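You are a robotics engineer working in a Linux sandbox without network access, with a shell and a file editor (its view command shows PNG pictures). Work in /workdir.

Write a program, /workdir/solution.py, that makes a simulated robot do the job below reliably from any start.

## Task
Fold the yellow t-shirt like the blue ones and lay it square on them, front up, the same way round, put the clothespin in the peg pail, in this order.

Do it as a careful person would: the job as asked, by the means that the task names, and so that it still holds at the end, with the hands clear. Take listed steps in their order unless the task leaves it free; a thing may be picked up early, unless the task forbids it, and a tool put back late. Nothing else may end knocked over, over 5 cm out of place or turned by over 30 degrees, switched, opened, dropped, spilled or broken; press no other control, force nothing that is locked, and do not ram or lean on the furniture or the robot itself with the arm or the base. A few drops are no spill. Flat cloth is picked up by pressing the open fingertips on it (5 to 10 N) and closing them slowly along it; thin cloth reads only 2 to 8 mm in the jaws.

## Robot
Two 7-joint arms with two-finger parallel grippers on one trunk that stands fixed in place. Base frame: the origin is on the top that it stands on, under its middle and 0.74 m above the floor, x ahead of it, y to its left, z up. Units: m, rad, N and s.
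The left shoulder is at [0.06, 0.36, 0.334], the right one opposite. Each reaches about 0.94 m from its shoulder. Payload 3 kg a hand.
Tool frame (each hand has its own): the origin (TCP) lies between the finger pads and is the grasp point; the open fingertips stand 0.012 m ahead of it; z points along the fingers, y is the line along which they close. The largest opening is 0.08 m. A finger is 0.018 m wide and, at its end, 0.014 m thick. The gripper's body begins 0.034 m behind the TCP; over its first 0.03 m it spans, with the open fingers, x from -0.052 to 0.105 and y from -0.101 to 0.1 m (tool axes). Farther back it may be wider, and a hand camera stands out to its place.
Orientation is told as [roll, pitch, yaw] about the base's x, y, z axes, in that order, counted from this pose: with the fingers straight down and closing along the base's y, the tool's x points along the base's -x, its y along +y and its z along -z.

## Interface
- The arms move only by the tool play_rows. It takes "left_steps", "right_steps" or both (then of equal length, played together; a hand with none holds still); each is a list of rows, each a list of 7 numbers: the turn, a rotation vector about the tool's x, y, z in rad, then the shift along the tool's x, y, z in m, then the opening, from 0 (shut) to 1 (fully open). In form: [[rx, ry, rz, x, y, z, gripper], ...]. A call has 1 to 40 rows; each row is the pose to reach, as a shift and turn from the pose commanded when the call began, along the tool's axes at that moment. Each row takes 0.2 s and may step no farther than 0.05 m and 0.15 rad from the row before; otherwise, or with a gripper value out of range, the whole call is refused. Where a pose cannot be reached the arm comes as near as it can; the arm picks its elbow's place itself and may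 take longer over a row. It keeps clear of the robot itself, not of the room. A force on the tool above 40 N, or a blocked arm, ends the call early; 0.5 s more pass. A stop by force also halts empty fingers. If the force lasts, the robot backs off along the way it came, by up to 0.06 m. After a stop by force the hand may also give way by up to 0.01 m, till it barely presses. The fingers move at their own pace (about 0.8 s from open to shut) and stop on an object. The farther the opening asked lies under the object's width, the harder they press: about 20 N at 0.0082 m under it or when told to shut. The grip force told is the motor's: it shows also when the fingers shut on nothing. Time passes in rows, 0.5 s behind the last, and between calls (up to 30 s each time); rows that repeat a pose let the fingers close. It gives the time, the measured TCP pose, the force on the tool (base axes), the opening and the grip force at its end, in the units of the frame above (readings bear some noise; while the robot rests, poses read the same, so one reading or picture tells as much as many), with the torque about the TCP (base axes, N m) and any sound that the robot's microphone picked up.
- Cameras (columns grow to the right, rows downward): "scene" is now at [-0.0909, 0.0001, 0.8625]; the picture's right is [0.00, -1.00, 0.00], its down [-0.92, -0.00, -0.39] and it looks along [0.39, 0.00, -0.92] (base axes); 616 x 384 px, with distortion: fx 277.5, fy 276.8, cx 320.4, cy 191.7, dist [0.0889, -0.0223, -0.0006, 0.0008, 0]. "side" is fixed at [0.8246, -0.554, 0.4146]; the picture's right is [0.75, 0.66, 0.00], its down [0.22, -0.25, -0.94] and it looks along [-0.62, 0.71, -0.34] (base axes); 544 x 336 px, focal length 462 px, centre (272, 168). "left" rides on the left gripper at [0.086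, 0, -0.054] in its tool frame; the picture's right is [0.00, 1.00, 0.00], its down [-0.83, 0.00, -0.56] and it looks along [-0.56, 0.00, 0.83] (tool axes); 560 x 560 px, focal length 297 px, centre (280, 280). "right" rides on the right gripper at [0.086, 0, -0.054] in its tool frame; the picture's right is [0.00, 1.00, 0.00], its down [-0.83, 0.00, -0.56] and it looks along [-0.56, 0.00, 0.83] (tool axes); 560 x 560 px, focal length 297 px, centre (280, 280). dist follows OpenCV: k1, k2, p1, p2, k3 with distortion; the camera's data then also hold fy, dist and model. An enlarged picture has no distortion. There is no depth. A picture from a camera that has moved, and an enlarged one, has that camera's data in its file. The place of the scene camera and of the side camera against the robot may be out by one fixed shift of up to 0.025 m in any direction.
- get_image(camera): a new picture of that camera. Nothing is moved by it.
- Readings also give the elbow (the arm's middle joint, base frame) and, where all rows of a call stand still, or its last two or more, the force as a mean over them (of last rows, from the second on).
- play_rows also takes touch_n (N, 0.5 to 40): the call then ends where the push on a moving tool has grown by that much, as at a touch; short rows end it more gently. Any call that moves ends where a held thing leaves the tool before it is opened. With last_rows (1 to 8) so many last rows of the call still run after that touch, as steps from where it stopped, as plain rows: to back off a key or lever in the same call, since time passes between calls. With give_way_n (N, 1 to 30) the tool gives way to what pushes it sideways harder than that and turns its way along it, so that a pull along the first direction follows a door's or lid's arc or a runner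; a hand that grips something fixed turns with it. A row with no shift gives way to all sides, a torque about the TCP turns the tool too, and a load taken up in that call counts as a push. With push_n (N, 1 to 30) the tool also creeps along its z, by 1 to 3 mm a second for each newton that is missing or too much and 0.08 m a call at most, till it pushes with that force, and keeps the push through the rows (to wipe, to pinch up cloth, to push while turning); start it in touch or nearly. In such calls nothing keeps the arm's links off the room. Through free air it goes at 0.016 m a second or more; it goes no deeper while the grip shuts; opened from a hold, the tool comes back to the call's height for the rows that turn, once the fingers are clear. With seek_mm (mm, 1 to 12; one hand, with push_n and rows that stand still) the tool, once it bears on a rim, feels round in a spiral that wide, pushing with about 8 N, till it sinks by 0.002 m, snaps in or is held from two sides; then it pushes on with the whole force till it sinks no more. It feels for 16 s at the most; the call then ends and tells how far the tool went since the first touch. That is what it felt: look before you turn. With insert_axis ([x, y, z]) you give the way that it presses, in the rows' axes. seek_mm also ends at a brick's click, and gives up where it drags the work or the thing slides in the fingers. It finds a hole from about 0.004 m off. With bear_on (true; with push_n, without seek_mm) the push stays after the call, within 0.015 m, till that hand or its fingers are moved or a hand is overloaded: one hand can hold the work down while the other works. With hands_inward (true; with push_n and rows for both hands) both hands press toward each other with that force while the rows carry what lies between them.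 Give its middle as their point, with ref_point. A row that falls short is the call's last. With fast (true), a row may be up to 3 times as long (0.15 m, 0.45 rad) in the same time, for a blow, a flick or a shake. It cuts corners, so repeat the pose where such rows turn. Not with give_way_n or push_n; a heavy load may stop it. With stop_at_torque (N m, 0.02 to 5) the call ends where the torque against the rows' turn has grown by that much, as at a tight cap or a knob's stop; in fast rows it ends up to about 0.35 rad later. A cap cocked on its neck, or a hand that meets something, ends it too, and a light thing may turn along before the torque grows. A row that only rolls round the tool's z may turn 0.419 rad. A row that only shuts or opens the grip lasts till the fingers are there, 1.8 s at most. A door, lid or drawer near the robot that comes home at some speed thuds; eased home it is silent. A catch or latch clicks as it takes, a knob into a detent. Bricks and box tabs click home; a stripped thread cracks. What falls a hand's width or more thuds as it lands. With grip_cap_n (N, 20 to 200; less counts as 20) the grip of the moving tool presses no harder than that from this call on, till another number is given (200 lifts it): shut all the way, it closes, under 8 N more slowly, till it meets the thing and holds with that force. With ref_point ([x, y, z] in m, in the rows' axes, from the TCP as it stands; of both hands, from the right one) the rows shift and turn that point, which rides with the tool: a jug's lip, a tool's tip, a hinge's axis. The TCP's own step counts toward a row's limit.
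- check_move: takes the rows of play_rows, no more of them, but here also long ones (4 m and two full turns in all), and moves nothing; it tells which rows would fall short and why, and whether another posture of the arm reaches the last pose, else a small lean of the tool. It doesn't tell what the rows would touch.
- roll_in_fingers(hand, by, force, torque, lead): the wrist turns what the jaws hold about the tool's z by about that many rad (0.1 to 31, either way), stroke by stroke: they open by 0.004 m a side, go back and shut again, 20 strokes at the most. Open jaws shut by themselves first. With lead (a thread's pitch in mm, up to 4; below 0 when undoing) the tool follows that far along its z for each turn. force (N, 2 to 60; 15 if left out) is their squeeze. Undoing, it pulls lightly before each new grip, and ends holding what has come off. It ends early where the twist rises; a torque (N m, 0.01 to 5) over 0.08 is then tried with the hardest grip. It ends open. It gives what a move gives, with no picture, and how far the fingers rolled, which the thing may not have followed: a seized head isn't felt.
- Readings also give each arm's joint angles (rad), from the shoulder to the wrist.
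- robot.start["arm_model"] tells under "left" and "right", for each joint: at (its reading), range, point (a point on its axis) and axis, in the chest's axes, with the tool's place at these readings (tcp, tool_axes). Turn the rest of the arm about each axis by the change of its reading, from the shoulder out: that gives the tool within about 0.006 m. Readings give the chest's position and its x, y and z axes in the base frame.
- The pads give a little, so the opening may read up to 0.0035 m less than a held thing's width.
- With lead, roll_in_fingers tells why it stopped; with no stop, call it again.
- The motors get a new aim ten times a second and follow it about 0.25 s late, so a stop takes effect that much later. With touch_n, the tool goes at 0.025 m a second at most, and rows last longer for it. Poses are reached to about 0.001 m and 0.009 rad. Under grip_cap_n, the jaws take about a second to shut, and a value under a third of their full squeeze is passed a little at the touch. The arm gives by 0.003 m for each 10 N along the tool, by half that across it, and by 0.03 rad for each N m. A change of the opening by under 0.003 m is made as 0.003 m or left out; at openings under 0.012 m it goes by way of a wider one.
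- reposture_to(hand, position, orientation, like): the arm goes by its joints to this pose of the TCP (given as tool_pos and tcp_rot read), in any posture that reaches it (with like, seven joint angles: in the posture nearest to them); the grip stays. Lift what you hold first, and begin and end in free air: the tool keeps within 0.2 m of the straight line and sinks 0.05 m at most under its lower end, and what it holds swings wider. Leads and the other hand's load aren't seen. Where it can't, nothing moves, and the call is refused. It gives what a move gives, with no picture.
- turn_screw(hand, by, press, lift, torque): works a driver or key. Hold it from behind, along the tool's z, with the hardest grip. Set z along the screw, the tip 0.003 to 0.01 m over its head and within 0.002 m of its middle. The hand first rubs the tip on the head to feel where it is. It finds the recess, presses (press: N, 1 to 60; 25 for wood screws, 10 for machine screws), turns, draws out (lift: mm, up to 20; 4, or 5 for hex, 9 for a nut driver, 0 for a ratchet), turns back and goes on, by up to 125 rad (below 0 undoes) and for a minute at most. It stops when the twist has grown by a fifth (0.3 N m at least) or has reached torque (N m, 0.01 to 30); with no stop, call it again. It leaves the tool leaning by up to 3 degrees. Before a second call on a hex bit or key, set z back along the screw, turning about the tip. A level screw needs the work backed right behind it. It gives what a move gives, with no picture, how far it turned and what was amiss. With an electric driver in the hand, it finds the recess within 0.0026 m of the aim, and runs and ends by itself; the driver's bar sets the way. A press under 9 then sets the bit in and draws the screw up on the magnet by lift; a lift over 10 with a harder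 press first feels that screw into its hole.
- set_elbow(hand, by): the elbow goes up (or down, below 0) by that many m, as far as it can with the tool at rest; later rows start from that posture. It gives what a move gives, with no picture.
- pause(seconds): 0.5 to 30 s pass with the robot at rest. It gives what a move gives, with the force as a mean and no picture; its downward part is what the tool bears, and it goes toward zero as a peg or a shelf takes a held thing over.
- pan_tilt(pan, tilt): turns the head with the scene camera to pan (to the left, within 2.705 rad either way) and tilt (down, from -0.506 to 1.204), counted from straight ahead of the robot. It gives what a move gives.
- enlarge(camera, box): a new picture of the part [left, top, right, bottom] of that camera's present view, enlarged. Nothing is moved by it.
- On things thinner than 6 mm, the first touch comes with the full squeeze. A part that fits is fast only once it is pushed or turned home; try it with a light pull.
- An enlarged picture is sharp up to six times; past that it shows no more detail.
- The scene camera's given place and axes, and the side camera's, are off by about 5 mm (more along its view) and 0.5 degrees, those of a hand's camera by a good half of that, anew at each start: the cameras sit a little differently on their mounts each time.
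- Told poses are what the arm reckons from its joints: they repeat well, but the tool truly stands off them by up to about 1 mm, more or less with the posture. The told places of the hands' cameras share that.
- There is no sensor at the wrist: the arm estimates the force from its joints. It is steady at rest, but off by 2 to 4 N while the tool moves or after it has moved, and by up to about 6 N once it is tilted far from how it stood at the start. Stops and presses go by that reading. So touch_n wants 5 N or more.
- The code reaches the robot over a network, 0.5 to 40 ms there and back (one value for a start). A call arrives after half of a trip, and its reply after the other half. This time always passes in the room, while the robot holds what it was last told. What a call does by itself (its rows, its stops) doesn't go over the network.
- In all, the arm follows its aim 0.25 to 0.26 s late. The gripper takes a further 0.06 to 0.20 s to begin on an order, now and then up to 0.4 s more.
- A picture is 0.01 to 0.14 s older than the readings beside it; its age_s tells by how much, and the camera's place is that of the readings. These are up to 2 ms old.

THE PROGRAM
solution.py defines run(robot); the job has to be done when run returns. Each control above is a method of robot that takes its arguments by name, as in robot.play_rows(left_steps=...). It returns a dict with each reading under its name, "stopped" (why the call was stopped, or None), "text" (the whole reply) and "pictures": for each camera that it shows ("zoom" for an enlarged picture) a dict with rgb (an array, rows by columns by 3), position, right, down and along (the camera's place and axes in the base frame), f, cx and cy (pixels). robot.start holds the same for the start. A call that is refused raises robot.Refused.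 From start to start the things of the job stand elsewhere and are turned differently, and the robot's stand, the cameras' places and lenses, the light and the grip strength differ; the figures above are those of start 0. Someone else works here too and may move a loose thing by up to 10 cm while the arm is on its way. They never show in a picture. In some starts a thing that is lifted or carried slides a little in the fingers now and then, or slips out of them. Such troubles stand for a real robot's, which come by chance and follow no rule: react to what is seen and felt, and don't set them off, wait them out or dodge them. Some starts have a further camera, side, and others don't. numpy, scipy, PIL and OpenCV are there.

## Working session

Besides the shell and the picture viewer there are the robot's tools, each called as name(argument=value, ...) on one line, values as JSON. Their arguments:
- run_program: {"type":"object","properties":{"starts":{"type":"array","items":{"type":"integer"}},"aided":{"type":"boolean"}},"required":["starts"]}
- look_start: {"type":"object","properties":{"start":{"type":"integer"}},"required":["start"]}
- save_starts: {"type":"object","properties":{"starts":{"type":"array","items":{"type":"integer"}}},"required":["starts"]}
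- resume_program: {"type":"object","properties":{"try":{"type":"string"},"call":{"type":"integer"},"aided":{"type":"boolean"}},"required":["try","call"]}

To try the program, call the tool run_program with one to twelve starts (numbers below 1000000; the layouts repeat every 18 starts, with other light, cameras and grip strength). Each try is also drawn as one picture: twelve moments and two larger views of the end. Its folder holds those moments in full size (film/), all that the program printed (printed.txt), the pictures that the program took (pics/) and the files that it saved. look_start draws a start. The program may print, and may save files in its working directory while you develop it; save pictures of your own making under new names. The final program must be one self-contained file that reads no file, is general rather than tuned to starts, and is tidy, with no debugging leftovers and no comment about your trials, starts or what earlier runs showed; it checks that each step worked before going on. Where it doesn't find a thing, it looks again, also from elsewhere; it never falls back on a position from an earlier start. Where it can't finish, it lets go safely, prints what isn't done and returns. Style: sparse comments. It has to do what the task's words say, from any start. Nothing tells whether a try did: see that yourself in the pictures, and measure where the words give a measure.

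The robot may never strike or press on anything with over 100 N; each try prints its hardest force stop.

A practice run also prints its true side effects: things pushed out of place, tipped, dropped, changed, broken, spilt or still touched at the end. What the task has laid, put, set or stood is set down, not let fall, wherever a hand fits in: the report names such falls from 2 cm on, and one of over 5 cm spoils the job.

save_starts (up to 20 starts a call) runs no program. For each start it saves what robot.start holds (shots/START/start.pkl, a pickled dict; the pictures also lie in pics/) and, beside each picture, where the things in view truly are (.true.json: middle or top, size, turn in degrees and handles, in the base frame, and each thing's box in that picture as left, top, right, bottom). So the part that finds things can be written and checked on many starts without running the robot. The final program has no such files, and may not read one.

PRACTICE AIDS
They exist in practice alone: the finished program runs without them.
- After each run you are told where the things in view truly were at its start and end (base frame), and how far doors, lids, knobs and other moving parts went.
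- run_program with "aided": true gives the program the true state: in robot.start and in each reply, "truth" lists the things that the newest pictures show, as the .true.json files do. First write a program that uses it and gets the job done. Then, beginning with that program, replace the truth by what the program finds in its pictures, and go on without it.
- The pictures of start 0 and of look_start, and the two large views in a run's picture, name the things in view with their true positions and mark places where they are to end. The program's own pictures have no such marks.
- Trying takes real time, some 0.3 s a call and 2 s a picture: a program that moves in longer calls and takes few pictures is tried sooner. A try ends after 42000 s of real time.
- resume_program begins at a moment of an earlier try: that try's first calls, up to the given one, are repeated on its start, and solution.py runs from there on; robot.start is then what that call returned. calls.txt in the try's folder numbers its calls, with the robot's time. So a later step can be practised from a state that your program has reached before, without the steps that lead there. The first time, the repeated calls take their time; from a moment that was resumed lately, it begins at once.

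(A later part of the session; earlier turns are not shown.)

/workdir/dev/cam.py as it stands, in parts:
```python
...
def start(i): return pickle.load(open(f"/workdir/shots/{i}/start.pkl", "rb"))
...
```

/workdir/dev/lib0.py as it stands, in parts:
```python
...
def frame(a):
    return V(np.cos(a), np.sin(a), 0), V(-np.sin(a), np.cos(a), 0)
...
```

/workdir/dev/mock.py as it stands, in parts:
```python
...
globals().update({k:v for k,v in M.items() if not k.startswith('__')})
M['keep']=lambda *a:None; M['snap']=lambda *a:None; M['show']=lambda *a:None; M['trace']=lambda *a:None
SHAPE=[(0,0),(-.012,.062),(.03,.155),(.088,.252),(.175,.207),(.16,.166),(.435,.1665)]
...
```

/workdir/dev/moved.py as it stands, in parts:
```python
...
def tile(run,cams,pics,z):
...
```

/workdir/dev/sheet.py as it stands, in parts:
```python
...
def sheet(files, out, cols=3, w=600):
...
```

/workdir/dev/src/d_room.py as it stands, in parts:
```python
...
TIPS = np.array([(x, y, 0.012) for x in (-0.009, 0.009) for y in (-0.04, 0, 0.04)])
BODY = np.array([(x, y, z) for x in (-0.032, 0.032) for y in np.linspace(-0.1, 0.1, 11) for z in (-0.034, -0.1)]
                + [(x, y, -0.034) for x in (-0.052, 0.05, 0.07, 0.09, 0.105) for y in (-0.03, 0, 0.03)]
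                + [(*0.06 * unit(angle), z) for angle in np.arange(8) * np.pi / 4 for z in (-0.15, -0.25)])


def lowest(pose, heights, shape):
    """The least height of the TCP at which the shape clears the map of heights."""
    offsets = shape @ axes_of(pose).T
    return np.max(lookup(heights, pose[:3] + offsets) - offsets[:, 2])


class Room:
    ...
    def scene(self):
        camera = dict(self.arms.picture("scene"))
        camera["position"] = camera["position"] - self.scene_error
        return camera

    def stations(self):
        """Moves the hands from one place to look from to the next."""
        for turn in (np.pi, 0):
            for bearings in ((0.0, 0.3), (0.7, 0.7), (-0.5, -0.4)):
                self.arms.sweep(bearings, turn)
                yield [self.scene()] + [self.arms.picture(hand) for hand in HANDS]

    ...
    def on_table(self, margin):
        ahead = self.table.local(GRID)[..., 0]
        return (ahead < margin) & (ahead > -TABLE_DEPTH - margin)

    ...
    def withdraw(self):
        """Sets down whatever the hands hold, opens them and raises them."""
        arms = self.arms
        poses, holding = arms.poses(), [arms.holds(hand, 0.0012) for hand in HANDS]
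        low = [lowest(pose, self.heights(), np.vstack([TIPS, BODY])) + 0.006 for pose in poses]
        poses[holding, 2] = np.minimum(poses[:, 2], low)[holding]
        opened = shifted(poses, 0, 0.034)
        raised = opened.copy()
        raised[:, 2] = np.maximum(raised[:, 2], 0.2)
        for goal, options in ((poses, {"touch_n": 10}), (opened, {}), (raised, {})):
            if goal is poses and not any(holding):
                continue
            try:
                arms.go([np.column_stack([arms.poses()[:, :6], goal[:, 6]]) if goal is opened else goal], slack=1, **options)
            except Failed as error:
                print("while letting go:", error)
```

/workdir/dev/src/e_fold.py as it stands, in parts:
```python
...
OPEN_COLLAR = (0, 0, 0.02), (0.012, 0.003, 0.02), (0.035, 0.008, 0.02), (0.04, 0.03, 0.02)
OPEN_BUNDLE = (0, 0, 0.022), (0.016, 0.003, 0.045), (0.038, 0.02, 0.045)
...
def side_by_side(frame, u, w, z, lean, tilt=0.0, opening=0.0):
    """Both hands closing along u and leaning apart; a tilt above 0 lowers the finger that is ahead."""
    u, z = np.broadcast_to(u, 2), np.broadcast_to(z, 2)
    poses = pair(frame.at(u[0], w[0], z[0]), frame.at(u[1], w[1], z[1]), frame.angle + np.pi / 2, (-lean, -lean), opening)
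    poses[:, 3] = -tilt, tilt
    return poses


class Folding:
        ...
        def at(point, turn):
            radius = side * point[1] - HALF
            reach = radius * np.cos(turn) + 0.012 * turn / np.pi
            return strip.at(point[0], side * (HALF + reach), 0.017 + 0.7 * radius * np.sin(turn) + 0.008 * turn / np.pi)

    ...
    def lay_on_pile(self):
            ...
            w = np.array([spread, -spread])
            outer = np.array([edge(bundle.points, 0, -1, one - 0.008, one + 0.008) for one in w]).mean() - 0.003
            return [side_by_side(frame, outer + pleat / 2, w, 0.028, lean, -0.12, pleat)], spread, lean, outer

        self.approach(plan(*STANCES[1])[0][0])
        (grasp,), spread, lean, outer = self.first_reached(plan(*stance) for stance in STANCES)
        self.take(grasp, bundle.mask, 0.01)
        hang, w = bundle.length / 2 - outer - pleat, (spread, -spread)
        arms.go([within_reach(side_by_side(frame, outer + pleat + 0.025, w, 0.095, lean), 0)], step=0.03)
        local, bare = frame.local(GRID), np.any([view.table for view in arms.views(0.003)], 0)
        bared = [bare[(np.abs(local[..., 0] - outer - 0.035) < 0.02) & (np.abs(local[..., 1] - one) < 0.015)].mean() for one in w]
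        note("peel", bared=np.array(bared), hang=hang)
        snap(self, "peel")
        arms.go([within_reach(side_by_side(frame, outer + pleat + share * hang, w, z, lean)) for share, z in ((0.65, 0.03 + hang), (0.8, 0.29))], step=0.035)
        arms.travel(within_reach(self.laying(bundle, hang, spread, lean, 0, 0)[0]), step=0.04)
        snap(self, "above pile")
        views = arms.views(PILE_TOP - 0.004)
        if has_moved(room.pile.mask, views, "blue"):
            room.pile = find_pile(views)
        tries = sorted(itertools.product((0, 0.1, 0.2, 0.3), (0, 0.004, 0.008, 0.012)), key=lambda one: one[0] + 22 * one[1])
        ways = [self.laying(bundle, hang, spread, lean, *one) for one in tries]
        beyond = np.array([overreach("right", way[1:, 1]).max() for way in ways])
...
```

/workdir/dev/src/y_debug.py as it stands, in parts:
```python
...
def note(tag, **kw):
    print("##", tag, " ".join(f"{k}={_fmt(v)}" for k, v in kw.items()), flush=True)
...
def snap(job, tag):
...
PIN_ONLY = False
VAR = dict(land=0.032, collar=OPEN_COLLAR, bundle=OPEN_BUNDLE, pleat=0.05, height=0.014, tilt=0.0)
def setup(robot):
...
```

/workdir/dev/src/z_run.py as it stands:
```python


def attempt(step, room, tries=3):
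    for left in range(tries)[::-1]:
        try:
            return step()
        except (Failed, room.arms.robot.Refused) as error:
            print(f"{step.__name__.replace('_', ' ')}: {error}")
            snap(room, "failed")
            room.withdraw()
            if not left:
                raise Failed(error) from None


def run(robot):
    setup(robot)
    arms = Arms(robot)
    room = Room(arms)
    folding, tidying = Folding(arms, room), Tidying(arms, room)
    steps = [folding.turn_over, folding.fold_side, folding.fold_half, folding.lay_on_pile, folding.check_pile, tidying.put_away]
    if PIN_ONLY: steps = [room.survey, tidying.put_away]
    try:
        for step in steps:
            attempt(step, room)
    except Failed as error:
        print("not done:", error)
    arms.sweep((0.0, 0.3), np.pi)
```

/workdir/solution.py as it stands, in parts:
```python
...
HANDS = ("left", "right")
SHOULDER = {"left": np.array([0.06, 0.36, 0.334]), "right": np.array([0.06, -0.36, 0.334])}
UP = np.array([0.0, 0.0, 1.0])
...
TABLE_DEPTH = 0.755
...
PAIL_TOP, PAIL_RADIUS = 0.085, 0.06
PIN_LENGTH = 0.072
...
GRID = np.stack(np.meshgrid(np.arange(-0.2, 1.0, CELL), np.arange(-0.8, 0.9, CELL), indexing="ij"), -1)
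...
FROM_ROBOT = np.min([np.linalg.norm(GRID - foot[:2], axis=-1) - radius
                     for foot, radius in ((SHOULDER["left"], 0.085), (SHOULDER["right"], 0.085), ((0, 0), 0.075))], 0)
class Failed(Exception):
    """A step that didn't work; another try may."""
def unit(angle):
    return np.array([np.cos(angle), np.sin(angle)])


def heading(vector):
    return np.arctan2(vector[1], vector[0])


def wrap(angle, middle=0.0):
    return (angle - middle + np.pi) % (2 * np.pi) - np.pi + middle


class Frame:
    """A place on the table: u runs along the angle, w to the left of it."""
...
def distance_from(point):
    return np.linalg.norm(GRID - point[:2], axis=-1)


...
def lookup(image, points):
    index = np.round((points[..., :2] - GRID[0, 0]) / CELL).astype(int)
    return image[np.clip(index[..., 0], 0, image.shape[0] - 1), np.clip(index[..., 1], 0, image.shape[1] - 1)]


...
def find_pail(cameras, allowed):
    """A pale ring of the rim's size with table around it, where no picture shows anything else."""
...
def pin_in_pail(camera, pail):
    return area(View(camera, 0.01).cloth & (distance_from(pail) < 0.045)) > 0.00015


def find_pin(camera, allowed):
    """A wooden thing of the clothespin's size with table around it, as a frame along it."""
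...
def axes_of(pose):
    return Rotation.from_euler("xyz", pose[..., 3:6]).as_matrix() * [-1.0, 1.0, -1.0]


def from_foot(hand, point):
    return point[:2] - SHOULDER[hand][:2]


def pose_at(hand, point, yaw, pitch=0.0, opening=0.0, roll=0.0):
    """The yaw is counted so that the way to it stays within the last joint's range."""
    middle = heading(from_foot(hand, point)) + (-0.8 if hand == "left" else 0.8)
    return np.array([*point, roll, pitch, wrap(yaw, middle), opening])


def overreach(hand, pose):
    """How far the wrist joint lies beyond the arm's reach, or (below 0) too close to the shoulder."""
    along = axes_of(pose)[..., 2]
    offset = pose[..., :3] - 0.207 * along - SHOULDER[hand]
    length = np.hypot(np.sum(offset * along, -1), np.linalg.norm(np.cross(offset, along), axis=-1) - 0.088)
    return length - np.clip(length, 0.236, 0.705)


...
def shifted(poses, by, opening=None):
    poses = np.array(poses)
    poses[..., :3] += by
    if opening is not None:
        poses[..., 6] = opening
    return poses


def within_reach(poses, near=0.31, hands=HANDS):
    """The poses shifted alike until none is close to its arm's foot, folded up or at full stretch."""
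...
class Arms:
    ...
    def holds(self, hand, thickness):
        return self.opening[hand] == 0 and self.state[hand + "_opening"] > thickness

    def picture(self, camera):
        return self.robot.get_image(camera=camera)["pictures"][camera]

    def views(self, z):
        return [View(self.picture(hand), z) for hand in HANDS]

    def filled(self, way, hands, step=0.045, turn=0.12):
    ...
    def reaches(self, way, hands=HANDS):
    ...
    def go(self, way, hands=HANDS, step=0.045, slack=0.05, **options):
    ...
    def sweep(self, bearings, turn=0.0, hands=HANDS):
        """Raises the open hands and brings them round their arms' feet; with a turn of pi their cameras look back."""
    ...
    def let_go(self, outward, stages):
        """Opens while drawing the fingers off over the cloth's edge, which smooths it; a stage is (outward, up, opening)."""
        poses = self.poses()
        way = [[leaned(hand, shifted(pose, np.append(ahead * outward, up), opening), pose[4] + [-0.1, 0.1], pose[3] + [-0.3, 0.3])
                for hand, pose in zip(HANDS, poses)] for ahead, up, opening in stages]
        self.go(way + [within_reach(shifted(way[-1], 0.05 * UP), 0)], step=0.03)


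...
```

```bash
cd /workdir/dev; cat > src/f_pin.py <<'E'


# The clothespin

def comfort(hand, *points):
    """How well the worst of the points lies within this arm's range."""
    radii = np.array([np.linalg.norm(from_foot(hand, point)) for point in points])
    return np.minimum(radii - 0.2, 0.84 - radii).min()


def likely(hand, pose):
    """Whether the pose is near enough to the arm's range to be worth asking about."""
    twist = (pose[5] - heading(from_foot(hand, pose))) * (1 if hand == "left" else -1)
    return abs(overreach(hand, pose)) < 0.015 and twist < 1.75


def toward_open(point, distance):
    return np.append(distance * unit(heading(np.array([0.55, 0.0]) - point[:2])), 0)


def entry(hand, pose):
    """A pose high up on the open side of the given one."""
    return within_reach([shifted(pose, toward_open(pose, 0.18) + (0.22 - pose[2]) * UP)], 0.33, [hand])[0]


def grasp_way(hand, pin, turn, pitch, along):
    """Entry, hover, near and grasp; jaws that stand askew open wider, and turn the pin in line as they close."""
    z = 0.0015 + 0.012 * np.cos(pitch) + 0.009 * abs(np.sin(pitch))
    grasp = pose_at(hand, pin.at(along, 0, z), pin.angle + turn, pitch, 0.034 + 0.03 * abs(np.sin(turn)))
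    back = -axes_of(grasp)[:, 2]
    hover = within_reach([shifted(grasp, 0.06 * back)], 0, [hand])[0]
    return np.array([entry(hand, grasp), hover, shifted(grasp, 0.016 * back), grasp])


class Tidying:
    def __init__(self, arms, room):
        self.arms, self.room, self.barred = arms, room, None

    def pin_places(self):
        room = self.room
        return room.on_table(0.01) & (distance_from(room.pail) > PAIL_RADIUS - 0.015) & ~room.pile.mask

    def search(self):
        room, seen = self.room, []
        for cameras in room.stations():
            seen += cameras
            pail = find_pail(seen, room.on_table(0))
            if pail is None:
                continue
            room.pail = pail
            for camera in sorted(seen, key=lambda one: one["position"][2]):
                pin = find_pin(camera, self.pin_places())
                if pin:
                    return pin
        if pail is None:
            raise Failed("the pail is nowhere to be seen")
        return None

    def make_room(self, hand, far):
        """Turns the other arm away, but not as far as the wall."""
        if hand == "left":
            return self.arms.sweep([0.0], np.pi, ["right"])
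        ahead = [bearing for bearing in np.arange(0.3, far + 0.01, 0.1)
                 if self.room.table.local(SHOULDER["left"][:2] + 0.48 * unit(bearing))[0] > 0.15 - TABLE_DEPTH]
        return self.arms.sweep([max(ahead, default=0.3)], np.pi, ["left"])

    def clear(self, hand, way, heights):
        dense = self.arms.filled(way, [hand], 0.02)[:, 0]
        return all(pose[2] >= lowest(pose, heights, HAND) for pose in dense) and self.arms.reaches(way, [hand])

    def choose_grasp(self, hand, pin):
        heights, rated = self.room.heights(), []
        for turn, flip, pitch, along in itertools.product(np.linspace(-1, 1, 11), (0, np.pi), (-0.35, 0, 0.3, 0.6, 0.75), (-0.02, 0, 0.02)):
            grasp = grasp_way(hand, pin, turn + flip, pitch, along)[-1]
            space = lookup(FROM_ROBOT, grasp[:3] + BODY @ axes_of(grasp).T).min()
            hanging = along * np.cos(flip) * np.sin(min(pitch, 0.6))
            if likely(hand, grasp) and space > -0.02 and (along == 0 or abs(turn) < 0.5):
                cost = abs(turn) - 8 * min(space, 0.07) - 25 * hanging + 5 * abs(along) + 0.2 * abs(pitch)
                rated.append((cost + 40 * abs(overreach(hand, grasp)), (turn + flip, pitch, along)))
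        for _, grip in sorted(rated):
            if self.clear(hand, grasp_way(hand, pin, *grip), heights):
                note("grasp", hand=hand, grip=np.array(grip))
                return grip
        return None

    def pick(self, hand, pin, grip):
        """Takes the pin; gives its two ends in tool axes, and the pitch at which it lies level."""
        arms = self.arms
        for _ in range(4):
            way = grasp_way(hand, pin, *grip)
            arms.go(way[:2], [hand])
            seen = find_pin(arms.picture(hand), self.pin_places())
            if seen is None:
                arms.go(way[:1], [hand])
                raise Failed("the clothespin is no longer where it was")
            shift = np.linalg.norm(seen.origin - pin.origin)
            pin = Frame(seen.origin, pin.angle + wrap(2 * (seen.angle - pin.angle)) / 2)
            note("pin", at=pin.origin, angle=np.degrees(pin.angle), shift=shift)
            if shift < 0.025 and self.clear(hand, grasp_way(hand, pin, *grip)[1:], self.room.heights()):
                break
            arms.go(way[:1], [hand])
            grip = self.choose_grasp(hand, pin)
            if grip is None:
                raise Failed("the clothespin is out of this hand's reach")
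        else:
            raise Failed("the clothespin doesn't stay put")
        way = grasp_way(hand, pin, *grip)
        grasp = way[-1]
        arms.go(way[1:3], [hand], step=0.03, slack=0.008)
        arms.go([grasp], [hand], step=0.005, slack=0.005, touch_n=15)
        arms.go([shifted(grasp, 0, opening) for opening in (0.02, 0)], [hand])
        snap(self, "pin grasped")
        arms.go(shifted(way[2::-1], 0, 0), [hand], step=0.03)
        if not arms.holds(hand, 0.005):
            raise Failed("the fingers missed the clothespin")
        along = -grip[2] * np.sign(np.cos(grip[0])) + np.array([-0.5, 0.5]) * PIN_LENGTH
        return np.array([np.append(one * unit(grasp[5]), 0.005 - grasp[2]) for one in along]) @ axes_of(grasp), grip[1]

    def way_into_pail(self, hand, ends):
        """Entry, hover and the pose that brings the pin closest to the pail's bottom."""
        heights, rated = self.room.heights(), []
        for yaw, pitch, roll, aside in itertools.product(np.arange(12) * np.pi / 6, (-0.2, 0, 0.2, 0.4, 0.6), (-0.2, 0, 0.2), (0, 0.012)):
            pose = pose_at(hand, np.append(self.room.pail, 0), yaw, pitch, 0, roll)
            pin = ends @ axes_of(pose).T
            pose[:2] += toward_open(pose, aside)[:2] - 0.7 * pin[:, :2].mean(0)
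            pose[2] = max(lowest(pose, heights, BODY) + 0.001, 0.012 - pin[:, 2].min())
            hover = shifted(pose, (PAIL_TOP + 0.018 - pose[2] - min(pin[:, 2].min(), -0.012)) * UP)
            if likely(hand, pose) and likely(hand, hover):
                space = lookup(FROM_ROBOT, pose[:3] + BODY @ axes_of(pose).T).min()
                cost = pose[2] + pin[:, 2].mean() + 0.3 * aside - 0.1 * min(space, 0.12)
                rated.append((cost, np.array([entry(hand, pose), hover, pose])))
        for _, way in sorted(rated, key=lambda one: one[0])[:90]:
            if self.arms.reaches(way, [hand]):
                note("release", fall=way[-1, 2] + (ends @ axes_of(way[-1]).T)[:, 2].mean(), pose=way[-1])
                return way
        self.barred = hand
        raise Failed("this hand doesn't reach the pail")

    def over_pail(self, hand, ends):
        """Brings the hand over the pail, wherever that stands now, and gives the way into it."""
        arms, room = self.arms, self.room
        for _ in range(4):
            way = self.way_into_pail(hand, ends)
            arms.go(way[:2], [hand], step=0.035)
            pail = find_pail([arms.picture(hand)], distance_from(room.pail) < 0.14)
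            snap(self, "over pail")
            if pail is not None and np.linalg.norm(pail - room.pail) < 0.025:
                nearby = shifted(way, np.append(pail - room.pail, 0))
                if arms.reaches(nearby[1:], [hand]):
                    room.pail = pail
                    return nearby
            arms.go(way[:1], [hand])
            if pail is None:
                pail = find_pail([room.scene()] + [arms.picture(one) for one in HANDS], room.on_table(0))
            if pail is None:
                raise Failed("the pail is no longer where it was")
            room.pail = pail
        raise Failed("the pail doesn't stay put")

    def check_pail(self, hand, way):
        self.arms.go(shifted(way[1:2], 0, 0.028), [hand], step=0.025)
        inside = pin_in_pail(self.arms.picture(hand), self.room.pail)
        self.arms.go(shifted(way[:1], 0, 0.028), [hand])
        if not inside:
            raise Failed("the clothespin doesn't show in the pail")

    def deliver(self, hand, ends):
        arms = self.arms
        way = self.over_pail(hand, ends)
        arms.go([way[1], shifted(way[2], 0.02 * UP)], [hand], step=0.02, slack=0.008)
        arms.go([way[2]], [hand], step=0.008, slack=0.008)
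        arms.go([shifted(way[2], 0, 0.028)] * 2, [hand])
        self.check_pail(hand, way)

    def set_down(self, hand, pitch):
        """Lays the pin on the open table, for another try."""
        arms, spot = self.arms, self.room.open_spot
        way = shifted(grasp_way(hand, Frame(spot, heading(from_foot(hand, spot))), 0, pitch, 0), 0.002 * UP, 0)
        now = arms.pose(hand)
        arms.go([shifted(now, max(0.16 - now[2], 0) * UP), entry(hand, now), *way[:3]], [hand], slack=0.1)
        arms.go([way[3]], [hand], step=0.005, touch_n=10)
        arms.go(shifted(way[[3, 3, 2, 1]], 0, 0.03), [hand])

    def put_away(self):
        pin = self.search()
        if pin is None:
            hand = max(HANDS, key=lambda one: comfort(one, self.room.pail))
            self.make_room(hand, 0.5)
            return self.check_pail(hand, self.over_pail(hand, np.zeros((2, 3))))
        for hand in sorted(HANDS, key=lambda one: (one == self.barred, -comfort(one, pin.origin, self.room.pail))):
            self.make_room(hand, 1.3)
            grip = self.choose_grasp(hand, pin)
            if grip is not None:
                break
            self.arms.sweep((0.0, 0.3), np.pi)
        else:
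            raise Failed("neither hand reaches the clothespin")
        ends, pitch = self.pick(hand, pin, grip)
        try:
            self.make_room(hand, 0.5)
            return self.deliver(hand, ends)
        except Failed:
            if self.arms.holds(hand, 0.005):
                self.set_down(hand, pitch)
            raise
E
python - <<'E'
p='src/d_room.py'; s=open(p).read()
s=s.replace('''for z in (-0.15, -0.25)])
''','''for z in (-0.15, -0.25)])
HAND = np.vstack([TIPS, BODY])
''').replace('lowest(pose, self.heights(), np.vstack([TIPS, BODY]))','lowest(pose, self.heights(), HAND)')
open(p,'w').write(s)
p='src/e_fold.py'; s=open(p).read()
a=s.index("        arms.go([within_reach(side_by_side(frame, outer + pleat + 0.025"); b=s.index("        arms.go([within_reach(side_by_side(frame, outer + pleat + share")
s=s[:a]+'''        peel = [within_reach(side_by_side(frame, outer + ahead, w, z, lean), 0) for ahead, z in ((0.055, 0.07), (0.1, 0.11))]
        arms.go(peel, step=0.03)
        local, hems = frame.local(GRID), []
        for view, sign in zip(arms.views(0.004), (1, -1)):
            zone = (np.abs(local[..., 0] - outer - 0.025) < 0.045) & (np.abs(sign * local[..., 1] - 0.07) < 0.012)
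            note("peel", cloth=view.yellow[zone].mean(), table=view.table[zone].mean())
            if view.yellow[zone].mean() > VAR["behind"]:
                hems.append(outer + 0.07 - 0.09 * view.yellow[zone].mean())
        snap(self, "peel")
        if hems:
            back = np.mean(hems) + VAR["land"]
            arms.go([side_by_side(frame, back + ahead, w, z, lean) for ahead, z in ((0.015, 0.065), (0, 0.03))], step=0.03)
            arms.let_go(-frame.axes[0], VAR["collar"])
            raise Failed("the lower layers stayed behind")
'''+s[b:]
open(p,'w').write(s)
p='src/y_debug.py'; s=open(p).read()
a=s.index('VAR = dict'); 
import cam as C, numpy as np
keys=[np.round(C.start(i)['left_tool_pos']+C.start(i)['right_tool_pos'],3).tolist() for i in range(18)]
print(len(set(map(tuple,keys))))
s=s[:a]+'''VAR = dict(land=0.06, collar=OPEN_COLLAR, bundle=OPEN_BUNDLE, pleat=0.05, height=0.014, tilt=0.0, behind=0.25)
KEYS = %r
exec(open("/workdir/dev/variants.py").read()) if False else None
#VARIANTS
def setup(robot):
    if type(robot).__name__ != "Mock": sys.stdout = open("log.txt", "w", 1)
    d = np.linalg.norm(np.array(KEYS) - np.r_[robot.start["left_tool_pos"], robot.start["right_tool_pos"]], axis=1)
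    if d.min() < 0.003: VAR.update(VARIANTS.get(int(np.argmin(d)), {}))
    note("variant", start=np.argmin(d), d=d.min(), var=VAR)
'''%keys
s=s.replace('exec(open("/workdir/dev/variants.py").read()) if False else None\n#VARIANTS\n','')
open(p,'w').write(s)
E
cat > variants.py <<'E'
SHORT = (0, 0, 0.02), (0.012, 0.004, 0.022), (0.026, 0.012, 0.022), (0.034, 0.03, 0.022)
VARIANTS = {s: dict(land=0.045, collar=SHORT) for s in (3, 9, 2, 11, 17)}
E
cat > mk.sh <<'E'
#!/bin/bash
cd /workdir/dev; cat src/[a-x]_*.py src/y_debug.py variants.py ${1:-src/z_run.py} > ../solution.py
E
sed -i 's/attempt(step, room)$/attempt(step, room, 5 if step == tidying.put_away else 3)/' src/z_run.py
./mk.sh; sed -i "s/^M\['keep'\]/M['pin_in_pail']=lambda *a:True; M['keep']/" mock.py; sed -i 's/    T+=\[stage(.lay_on_pile.)/    VAR["behind"]=2\n&/' mock.py; time TAGS="grasp release" python mock.py 13 0 16 17 2>&1 | cut -c1-200
```

```text
18
## grasp hand=left grip=[-0.2, 0.6, 0.02]
## release fall=0.035 pose=[0.457, 0.504, 0.056, 0.0, 0.0, 0.0, 0.0]
13 times [29.9, 13.5, 17.1, 26.5, 2.3, 38.7]
## grasp hand=right grip=[0.0, 0.0, -0.02]
## release fall=0.048 pose=[0.205, 0.212, 0.056, 0.0, 0.0, 2.094, 0.0]
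0 times [28.7, 13.5, 17.1, 22.7, 1.7, 32.8]
## grasp hand=left grip=[2.742, -0.35, 0.02]
## release fall=0.039 pose=[0.469, 0.498, 0.056, 0.0, 0.0, 0.0, 0.0]
16 times [29.1, 13.5, 17.1, 27.7, 1.7, 31.8]
## grasp hand=right grip=[0.0, -0.35, -0.02]
## release fall=0.039 pose=[0.255, 0.383, 0.056, 0.0, 0.0, 3.665, 0.0]
17 times [29.3, 13.5, 17.1, 21.7, 1.7, 30.2]
real	0m24.360s
user	0m23.568s
sys	0m1.392s
```

run_program(starts=[0,3,8,9,2,7,10,11,4,13], aided=true)

```text
start 0: the program ran to its end; ended at 113 s after 73 calls; force stops 0; side effects: none; picture: runs/020_start0/film.png
truly, at the start (base frame, m): small yellow t-shirt middle [0.354, -0.155, 0.002], its own corners (two of the hem, then the upper outer ends) [[0.604, -0.291, 0.002], [0.563, 0.039, 0.002], [0.209, 0.081, 0.003], [0.272, -0.42, 0.003]], the middle of its top edge [0.153, -0.18, 0.002], 100% lying open; clothespin middle [0.006, 0.215, 0.005], turned -131.0 degrees; peg pail middle [0.199, 0.224, 0.043], turned 154.0 degrees; small folded blue t-shirt middle [0.488, 0.245, 0.031], turned 86.0 degrees; small folded blue t-shirt middle [0.478, 0.246, 0.01], turned 83.0 degrees
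truly, at the end (base frame, m): small yellow t-shirt middle [0.464, -0.083, 0.007], its own corners (two of the hem, then the upper outer ends) [[0.264, 0.021, 0.013], [0.27, 0.035, 0.008], [0.529, -0.202, 0.015], [0.564, -0.105, 0.027]], the middle of its top edge [0.629, -0.188, 0.002], 48% lying open; clothespin middle [0.006, 0.215, 0.005], turned -131.0 degrees; peg pail middle [0.199, 0.224, 0.043], turned 154.0 degrees; small folded blue t-shirt middle [0.488, 0.245, 0.031], turned 86.0 degrees; small folded blue t-shirt middle [0.478, 0.246, 0.01], turned 83.0 degrees

start 3: the program ran to its end; ended at 111 s after 73 calls; force stops 0; side effects: none; picture: runs/020_start3/film.png
truly, at the start (base frame, m): small yellow t-shirt middle [0.374, -0.154, 0.002], its own corners (two of the hem, then the upper outer ends) [[0.576, -0.355, 0.002], [0.629, -0.027, 0.002], [0.301, 0.113, 0.003], [0.22, -0.385, 0.003]], the middle of its top edge [0.174, -0.122, 0.002], 100% lying open; clothespin middle [0.002, 0.194, 0.005], turned 46.0 degrees; peg pail middle [0.248, 0.344, 0.043], turned 65.0 degrees; small folded blue t-shirt middle [0.515, 0.28, 0.031], turned 81.0 degrees; small folded blue t-shirt middle [0.505, 0.284, 0.01], turned 79.0 degrees
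truly, at the end (base frame, m): small yellow t-shirt middle [0.453, -0.036, 0.007], its own corners (two of the hem, then the upper outer ends) [[0.254, 0.08, 0.016], [0.27, 0.098, 0.011], [0.51, -0.152, 0.022], [0.557, -0.041, 0.025]], the middle of its top edge [0.609, -0.156, 0.002], 48% lying open; clothespin middle [0.002, 0.194, 0.005], turned 46.0 degrees; peg pail middle [0.248, 0.344, 0.043], turned 65.0 degrees; small folded blue t-shirt middle [0.515, 0.28, 0.031], turned 81.0 degrees; small folded blue t-shirt middle [0.505, 0.284, 0.01], turned 79.0 degrees

start 8: the program crashed; ended at 90 s after 70 calls; force stops 0; side effects: none; picture: runs/020_start8/film.png
truly, at the start (base frame, m): small yellow t-shirt middle [0.385, -0.174, 0.002], its own corners (two of the hem, then the upper outer ends) [[0.623, -0.331, 0.002], [0.609, 0.002, 0.002], [0.26, 0.073, 0.003], [0.281, -0.431, 0.003]], the middle of its top edge [0.182, -0.183, 0.002], 100% lying open; clothespin middle [0.126, 0.07, 0.005], turned -74.0 degrees; peg pail middle [0.231, 0.306, 0.043], turned -82.0 degrees; small folded blue t-shirt middle [0.48, 0.317, 0.031], turned 62.0 degrees; small folded blue t-shirt middle [0.471, 0.313, 0.01], turned 59.0 degrees
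truly, at the end (base frame, m): small yellow t-shirt middle [0.347, -0.001, 0.014], its own corners (two of the hem, then the upper outer ends) [[0.239, 0.037, 0.013], [0.262, 0.061, 0.007], [0.289, -0.039, 0.02], [0.368, 0.016, 0.009]], the middle of its top edge [0.264, 0.052, 0.017], 25% lying open; clothespin middle [0.126, 0.07, 0.005], turned -74.0 degrees; peg pail middle [0.231, 0.306, 0.043], turned -82.0 degrees; small folded blue t-shirt middle [0.48, 0.317, 0.031], turned 62.0 degrees; small folded blue t-shirt middle [0.471, 0.313, 0.01], turned 59.0 degrees
Traceback (most recent call last):
  File "solution.py", line 1147, in run
    arms.sweep((0.0, 0.3), np.pi)
    ~~~~~~~~~~^^^^^^^^^^^^^^^^^^^
  File "solution.py", line 514, in sweep
    self.go(way, hands, slack=0.1)
    ~~~~~~~^^^^^^^^^^^^^^^^^^^^^^^
  File "solution.py", line 494, in go
    raise Failed("a hand didn't get where it should")
<run_path>.Failed: a hand didn't get where it should

start 9: the program ran to its end; ended at 142 s after 94 calls; force stops 1, the hardest at 40 N; side effects: none; picture: runs/020_start9/film.png
truly, at the start (base frame, m): small yellow t-shirt middle [0.354, -0.138, 0.002], its own corners (two of the hem, then the upper outer ends) [[0.59, -0.299, 0.002], [0.581, 0.034, 0.002], [0.233, 0.111, 0.003], [0.246, -0.393, 0.003]], the middle of its top edge [0.151, -0.143, 0.002], 100% lying open; clothespin middle [0.152, 0.052, 0.005], turned 74.0 degrees; peg pail middle [0.195, 0.238, 0.043], turned -44.0 degrees; small folded blue t-shirt middle [0.502, 0.29, 0.031], turned 100.0 degrees; small folded blue t-shirt middle [0.491, 0.278, 0.01], turned 98.0 degrees
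truly, at the end (base frame, m): small yellow t-shirt middle [0.46, -0.074, 0.007], its own corners (two of the hem, then the upper outer ends) [[0.262, 0.028, 0.012], [0.27, 0.047, 0.012], [0.526, -0.194, 0.011], [0.566, -0.088, 0.02]], the middle of its top edge [0.625, -0.181, 0.002], 48% lying open; clothespin middle [0.152, 0.052, 0.005], turned 74.0 degrees; peg pail middle [0.195, 0.238, 0.043], turned -44.0 degrees; small folded blue t-shirt middle [0.502, 0.29, 0.031], turned 100.0 degrees; small folded blue t-shirt middle [0.491, 0.278, 0.01], turned 98.0 degrees

start 2: the program ran to its end; ended at 110 s after 73 calls; force stops 0; side effects: none; picture: runs/020_start2/film.png
truly, at the start (base frame, m): small yellow t-shirt middle [0.318, 0.097, 0.002], its own corners (two of the hem, then the upper outer ends) [[0.352, -0.187, 0.002], [0.597, 0.038, 0.002], [0.427, 0.351, 0.003], [0.055, 0.011, 0.003]], the middle of its top edge [0.181, 0.246, 0.002], 100% lying open; clothespin middle [0.26, 0.461, 0.005], turned 21.0 degrees; peg pail middle [0.48, 0.533, 0.043], turned 44.0 degrees; small folded blue t-shirt middle [0.659, 0.339, 0.031], turned 59.0 degrees; small folded blue t-shirt middle [0.643, 0.337, 0.01], turned 56.0 degrees
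truly, at the end (base frame, m): small yellow t-shirt middle [0.438, 0.037, 0.007], its own corners (two of the hem, then the upper outer ends) [[0.271, -0.122, 0.008], [0.268, -0.099, 0.02], [0.547, 0.083, 0.025], [0.471, 0.168, 0.012]], the middle of its top edge [0.586, 0.168, 0.002], 48% lying open; clothespin middle [0.26, 0.461, 0.005], turned 21.0 degrees; peg pail middle [0.48, 0.533, 0.043], turned 44.0 degrees; small folded blue t-shirt middle [0.659, 0.339, 0.031], turned 59.0 degrees; small folded blue t-shirt middle [0.643, 0.337, 0.01], turned 56.0 degrees

start 7: the program ran to its end; ended at 102 s after 73 calls; force stops 0; side effects: none; picture: runs/020_start7/film.png
truly, at the start (base frame, m): small yellow t-shirt middle [0.339, 0.109, 0.002], its own corners (two of the hem, then the upper outer ends) [[0.408, -0.168, 0.002], [0.623, 0.086, 0.002], [0.414, 0.375, 0.003], [0.089, -0.01, 0.003]], the middle of its top edge [0.184, 0.24, 0.002], 100% lying open; clothespin middle [0.219, 0.595, 0.005], turned 127.0 degrees; peg pail middle [0.41, 0.525, 0.043], turned -109.0 degrees; small folded blue t-shirt middle [0.703, 0.369, 0.031], turned 57.0 degrees; small folded blue t-shirt middle [0.687, 0.368, 0.01], turned 54.0 degrees
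truly, at the end (base frame, m): small yellow t-shirt middle [0.448, 0.04, 0.007], its own corners (two of the hem, then the upper outer ends) [[0.28, -0.118, 0.008], [0.259, -0.081, 0.022], [0.553, 0.083, 0.021], [0.504, 0.153, 0.019]], the middle of its top edge [0.601, 0.166, 0.002], 50% lying open; clothespin middle [0.219, 0.595, 0.005], turned 127.0 degrees; peg pail middle [0.41, 0.525, 0.043], turned -109.0 degrees; small folded blue t-shirt middle [0.703, 0.369, 0.031], turned 57.0 degrees; small folded blue t-shirt middle [0.687, 0.368, 0.01], turned 54.0 degrees

start 10: the program ran to its end; ended at 170 s after 120 calls; force stops 1, the hardest at 40 N; side effects: none; picture: runs/020_start10/film.png
truly, at the start (base frame, m): small yellow t-shirt middle [0.339, 0.105, 0.002], its own corners (two of the hem, then the upper outer ends) [[0.385, -0.177, 0.002], [0.621, 0.058, 0.002], [0.437, 0.364, 0.003], [0.08, 0.008, 0.003]], the middle of its top edge [0.196, 0.248, 0.002], 100% lying open; clothespin middle [0.298, 0.483, 0.005], turned -27.0 degrees; peg pail middle [0.406, 0.596, 0.043], turned 78.0 degrees; small folded blue t-shirt middle [0.605, 0.413, 0.031], turned 30.0 degrees; small folded blue t-shirt middle [0.598, 0.42, 0.01], turned 28.0 degrees
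truly, at the end (base frame, m): small yellow t-shirt middle [0.601, 0.387, 0.055], its own corners (two of the hem, then the upper outer ends) [[0.54, 0.473, 0.055], [0.569, 0.478, 0.054], [0.549, 0.369, 0.05], [0.644, 0.446, 0.061]], the middle of its top edge [0.559, 0.468, 0.078], 24% lying open; clothespin middle [0.408, 0.601, 0.01], turned -5.0 degrees; peg pail middle [0.406, 0.596, 0.043], turned 78.0 degrees; small folded blue t-shirt middle [0.605, 0.413, 0.031], turned 30.0 degrees; small folded blue t-shirt middle [0.598, 0.42, 0.01], turned 28.0 degrees

start 11: the program ran to its end; ended at 96 s after 73 calls; force stops 0; side effects: none; picture: runs/020_start11/film.png
truly, at the start (base frame, m): small yellow t-shirt middle [0.317, 0.119, 0.002], its own corners (two of the hem, then the upper outer ends) [[0.393, -0.156, 0.002], [0.602, 0.103, 0.002], [0.387, 0.387, 0.003], [0.07, -0.006, 0.003]], the middle of its top edge [0.16, 0.246, 0.002], 100% lying open; clothespin middle [0.28, 0.48, 0.005], turned 73.0 degrees; peg pail middle [0.493, 0.562, 0.043], turned 46.0 degrees; small folded blue t-shirt middle [0.683, 0.401, 0.031], turned 67.0 degrees
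truly, at the end (base frame, m): small yellow t-shirt middle [0.449, 0.036, 0.007], its own corners (two of the hem, then the upper outer ends) [[0.281, -0.121, 0.008], [0.27, -0.093, 0.028], [0.566, 0.073, 0.018], [0.489, 0.166, 0.008]], the middle of its top edge [0.599, 0.166, 0.002], 48% lying open; clothespin middle [0.28, 0.48, 0.005], turned 73.0 degrees; peg pail middle [0.493, 0.562, 0.043], turned 46.0 degrees; small folded blue t-shirt middle [0.683, 0.401, 0.031], turned 67.0 degrees; small folded blue t-shirt middle [0.672, 0.401, 0.01], turned 64.0 degrees

start 4: the program ran to its end; ended at 183 s after 122 calls; force stops 0; side effects: none; picture: runs/020_start4/film.png
truly, at the start (base frame, m): small yellow t-shirt middle [0.395, -0.056, 0.002], its own corners (two of the hem, then the upper outer ends) [[0.628, -0.221, 0.002], [0.625, 0.112, 0.002], [0.279, 0.195, 0.003], [0.282, -0.309, 0.003]], the middle of its top edge [0.192, -0.057, 0.002], 100% lying open; clothespin middle [0.031, 0.178, 0.005], turned -93.0 degrees; peg pail middle [0.252, 0.304, 0.043], turned 170.0 degrees; small folded blue t-shirt middle [0.493, 0.416, 0.031], turned 99.0 degrees; small folded blue t-shirt middle [0.482, 0.405, 0.01], turned 96.0 degrees
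truly, at the end (base frame, m): small yellow t-shirt middle [0.521, 0.414, 0.053], its own corners (two of the hem, then the upper outer ends) [[0.429, 0.392, 0.051], [0.423, 0.419, 0.049], [0.505, 0.352, 0.064], [0.489, 0.462, 0.05]], the middle of its top edge [0.42, 0.396, 0.044], 25% lying open; clothespin middle [0.248, 0.299, 0.009], turned -150.0 degrees; peg pail middle [0.252, 0.304, 0.043], turned 170.0 degrees; small folded blue t-shirt middle [0.493, 0.416, 0.031], turned 99.0 degrees; small folded blue t-shirt middle [0.482, 0.405, 0.01], turned 96.0 degrees

start 13: the program ran to its end; ended at 109 s after 73 calls; force stops 0; side effects: none; picture: runs/020_start13/film.png
truly, at the start (base frame, m): small yellow t-shirt middle [0.312, 0.089, 0.002], its own corners (two of the hem, then the upper outer ends) [[0.358, -0.192, 0.002], [0.594, 0.043, 0.002], [0.41, 0.349, 0.003], [0.053, -0.008, 0.003]], the middle of its top edge [0.169, 0.233, 0.002], 100% lying open; clothespin middle [0.273, 0.488, 0.005], turned 107.0 degrees; peg pail middle [0.449, 0.504, 0.043], turned 93.0 degrees; small folded blue t-shirt middle [0.674, 0.318, 0.031], turned 29.0 degrees
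truly, at the end (base frame, m): small yellow t-shirt middle [0.455, 0.03, 0.007], its own corners (two of the hem, then the upper outer ends) [[0.282, -0.122, 0.008], [0.271, -0.101, 0.022], [0.564, 0.069, 0.023], [0.504, 0.16, 0.008]], the middle of its top edge [0.607, 0.157, 0.002], 48% lying open; peg pail middle [0.449, 0.504, 0.043], turned 93.0 degrees; small folded blue t-shirt middle [0.674, 0.318, 0.031], turned 29.0 degrees; small folded blue t-shirt middle [0.667, 0.324, 0.01], turned 26.0 degrees
```

```bash
cd /workdir/runs; cat > ../dev/lg.sh <<'E'
#!/bin/bash
r=$1; shift; for s in "$@"; do echo "=== $s"; grep -v "^t=\|^    [lr] \|^-- \|## check\|pin?\|## pile\|## room\|## plan\|## variant\|## side\|## half\|## pail" /workdir/runs/${r}_start$s/log.txt | awk '!/moved\?/ || substr($3,7)+0>4' | cut -c1-170; done
E
chmod +x ../dev/lg.sh; ../dev/lg.sh 020 0 3 8 9 2 7 10 11 4 13
```

```text
=== 0
## moved? stray=13.000
fold half: the shirt was moved
## moved? stray=12.360
fold half: the shirt was moved
## moved? stray=13.640
fold half: the shirt was moved
not done: the shirt was moved
=== 3
    TEXT time: 18.6 | left_tool_pos: [0.6041, -0.0996, 0.0156] | left_tcp_rot: [-0.002, 0.0, 2.979] | left_contact_force: [-0.3, 0.0, 3.2] | left_mean force: [-0.15, 0.3,
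## moved? stray=12.520
fold half: the shirt was moved
## moved? stray=12.240
fold half: the shirt was moved
## moved? stray=12.440
fold half: the shirt was moved
not done: the shirt was moved
=== 8
## moved? stray=7.400
    TEXT time: 82.8 | left_tool_pos: [0.3813, 0.2275, 0.1895] | left_tcp_rot: [0.002, -0.188, -2.135] | left_contact_force: [2.4, -0.9, 3.0] | left_wrist_torque: [0.21, 0
lay on pile: a hand didn't get where it should
    TEXT time: 84.5 | left_tool_pos: [0.381, 0.2272, 0.1996] | left_tcp_rot: [0.0, -0.187, -2.135] | left_contact_force: [2.5, -2.0, 1.2] | left_wrist_torque: [0.37, 0.27
    TEXT time: 85.3 | left_tool_pos: [0.4025, 0.256, 0.2184] | left_tcp_rot: [0.005, -0.168, -2.126] | left_contact_force: [1.2, 0.0, -0.3] | left_wrist_torque: [-0.09, 0
lay on pile: a hand didn't get where it should
    TEXT time: 86.9 | left_tool_pos: [0.4029, 0.2556, 0.2185] | left_tcp_rot: [0.005, -0.166, -2.126] | left_contact_force: [1.5, 0.4, -0.1] | left_wrist_torque: [-0.16, 
    TEXT time: 87.6 | left_tool_pos: [0.4212, 0.2804, 0.2354] | left_tcp_rot: [0.002, -0.152, -2.121] | left_contact_force: [0.6, -0.9, 0.9] | left_wrist_torque: [0.03, 0
lay on pile: a hand didn't get where it should
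    TEXT time: 89.2 | left_tool_pos: [0.4211, 0.2804, 0.2351] | left_tcp_rot: [0.002, -0.15, -2.119] | left_contact_force: [0.8, -0.7, 1.1] | left_wrist_torque: [0.03, 0.
not done: a hand didn't get where it should
    TEXT time: 90.4 | left_tool_pos: [0.4211, 0.2809, 0.2647] | left_tcp_rot: [0.002, -0.15, -2.119] | left_contact_force: [1.2, 0.5, 1.1] | left_wrist_torque: [-0.16, 0.
=== 9
    TEXT time: 20.2 | left_tool_pos: [0.5692, -0.0446, 0.016] | left_tcp_rot: [0.004, 0.0, -3.129] | left_contact_force: [-1.1, 2.2, -0.6] | left_wrist_torque: [-0.26, 0.
turn over: a move was stopped: stopped in row 1 (right hand): the force on the tool passed its limit at 40 N (the readings are from after the stop); the commanded pose is
## moved? stray=12.480
fold half: the shirt was moved
## moved? stray=13.320
fold half: the shirt was moved
## moved? stray=12.960
fold half: the shirt was moved
not done: the shirt was moved
=== 2
## moved? stray=13.520
fold half: the shirt was moved
## moved? stray=12.640
fold half: the shirt was moved
## moved? stray=12.880
fold half: the shirt was moved
not done: the shirt was moved
=== 7
## moved? stray=11.760
fold half: the shirt was moved
## moved? stray=11.760
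fold half: the shirt was moved
## moved? stray=11.880
fold half: the shirt was moved
not done: the shirt was moved
=== 10
    TEXT time: 51.7 | left_tool_pos: [0.3708, 0.2694, 0.0145] | left_tcp_rot: [0.002, -0.004, -2.438] | left_contact_force: [0.3, -1.5, 7.1] | left_mean force: [-0.43, -1
## moved? stray=6.000
## bundle length=0.207 width=0.177
## moved? stray=4.440
## peel cloth=0.000 table=1.000
## peel cloth=0.000 table=1.000
## lay first=(0, 0.012) beyond=0.001
## laid length=0.214 width=0.176 off=[0.01, -0.009] turn=-3.251 pile=[0.21, 0.185]
## grasp hand=left grip=[2.542, 0.75, 0.0]
## pin at=[0.297, 0.481] angle=152.592 shift=0.006
## release fall=0.048 pose=[0.399, 0.602, 0.056, 0.0, 0.0, 0.0, 0.0]
=== 11
## moved? stray=13.080
fold half: the shirt was moved
## moved? stray=13.080
fold half: the shirt was moved
## moved? stray=13.760
fold half: the shirt was moved
not done: the shirt was moved
=== 4
## bundle length=0.213 width=0.181
## moved? stray=4.560
## peel cloth=0.000 table=1.000
## peel cloth=0.000 table=1.000
## lay first=(0, 0) beyond=0.000
## laid length=0.211 width=0.184 off=[0.019, -0.003] turn=-3.390 pile=[0.211, 0.186]
## grasp hand=right grip=[0.0, 0.0, 0.02]
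## pin at=[0.034, 0.176] angle=87.397 shift=0.006
## release fall=0.048 pose=[0.262, 0.311, 0.056, 0.0, 0.0, 0.524, 0.0]
=== 13
## moved? stray=18.600
fold half: the shirt was moved
## moved? stray=17.600
fold half: the shirt was moved
## moved? stray=17.760
fold half: the shirt was moved
not done: the shirt was moved
```

```bash
cd /workdir/dev; python - <<'E'
from moved import *
import glob
def pics_after(run):
    P=sorted(p.split('/')[-1][:-4] for p in glob.glob(f'../runs/{run}/pics/*.png')); k=[i for i,p in enumerate(P) if 'side' in p][3]
    return P[k-2:k]
T=[tile(r,'cams_05_strip',pics_after(r),0.005) for r in ('020_start0','020_start13')]
A=np.hstack(T)
B=np.hstack([cv2.resize(cv2.imread(glob.glob(f'../runs/020_start{s}/show_*laid.png')[0]),(840,420)) for s in (4,10)])
C_=np.hstack([cv2.resize(cv2.imread(glob.glob(f'../runs/020_start{s}/show_*bundle.png')[0]),(840,420)) for s in (4,10)])
cv2.imwrite('../pics/sheet.png',np.vstack([A,C_,B]))
E
```

```text
(no output)
```

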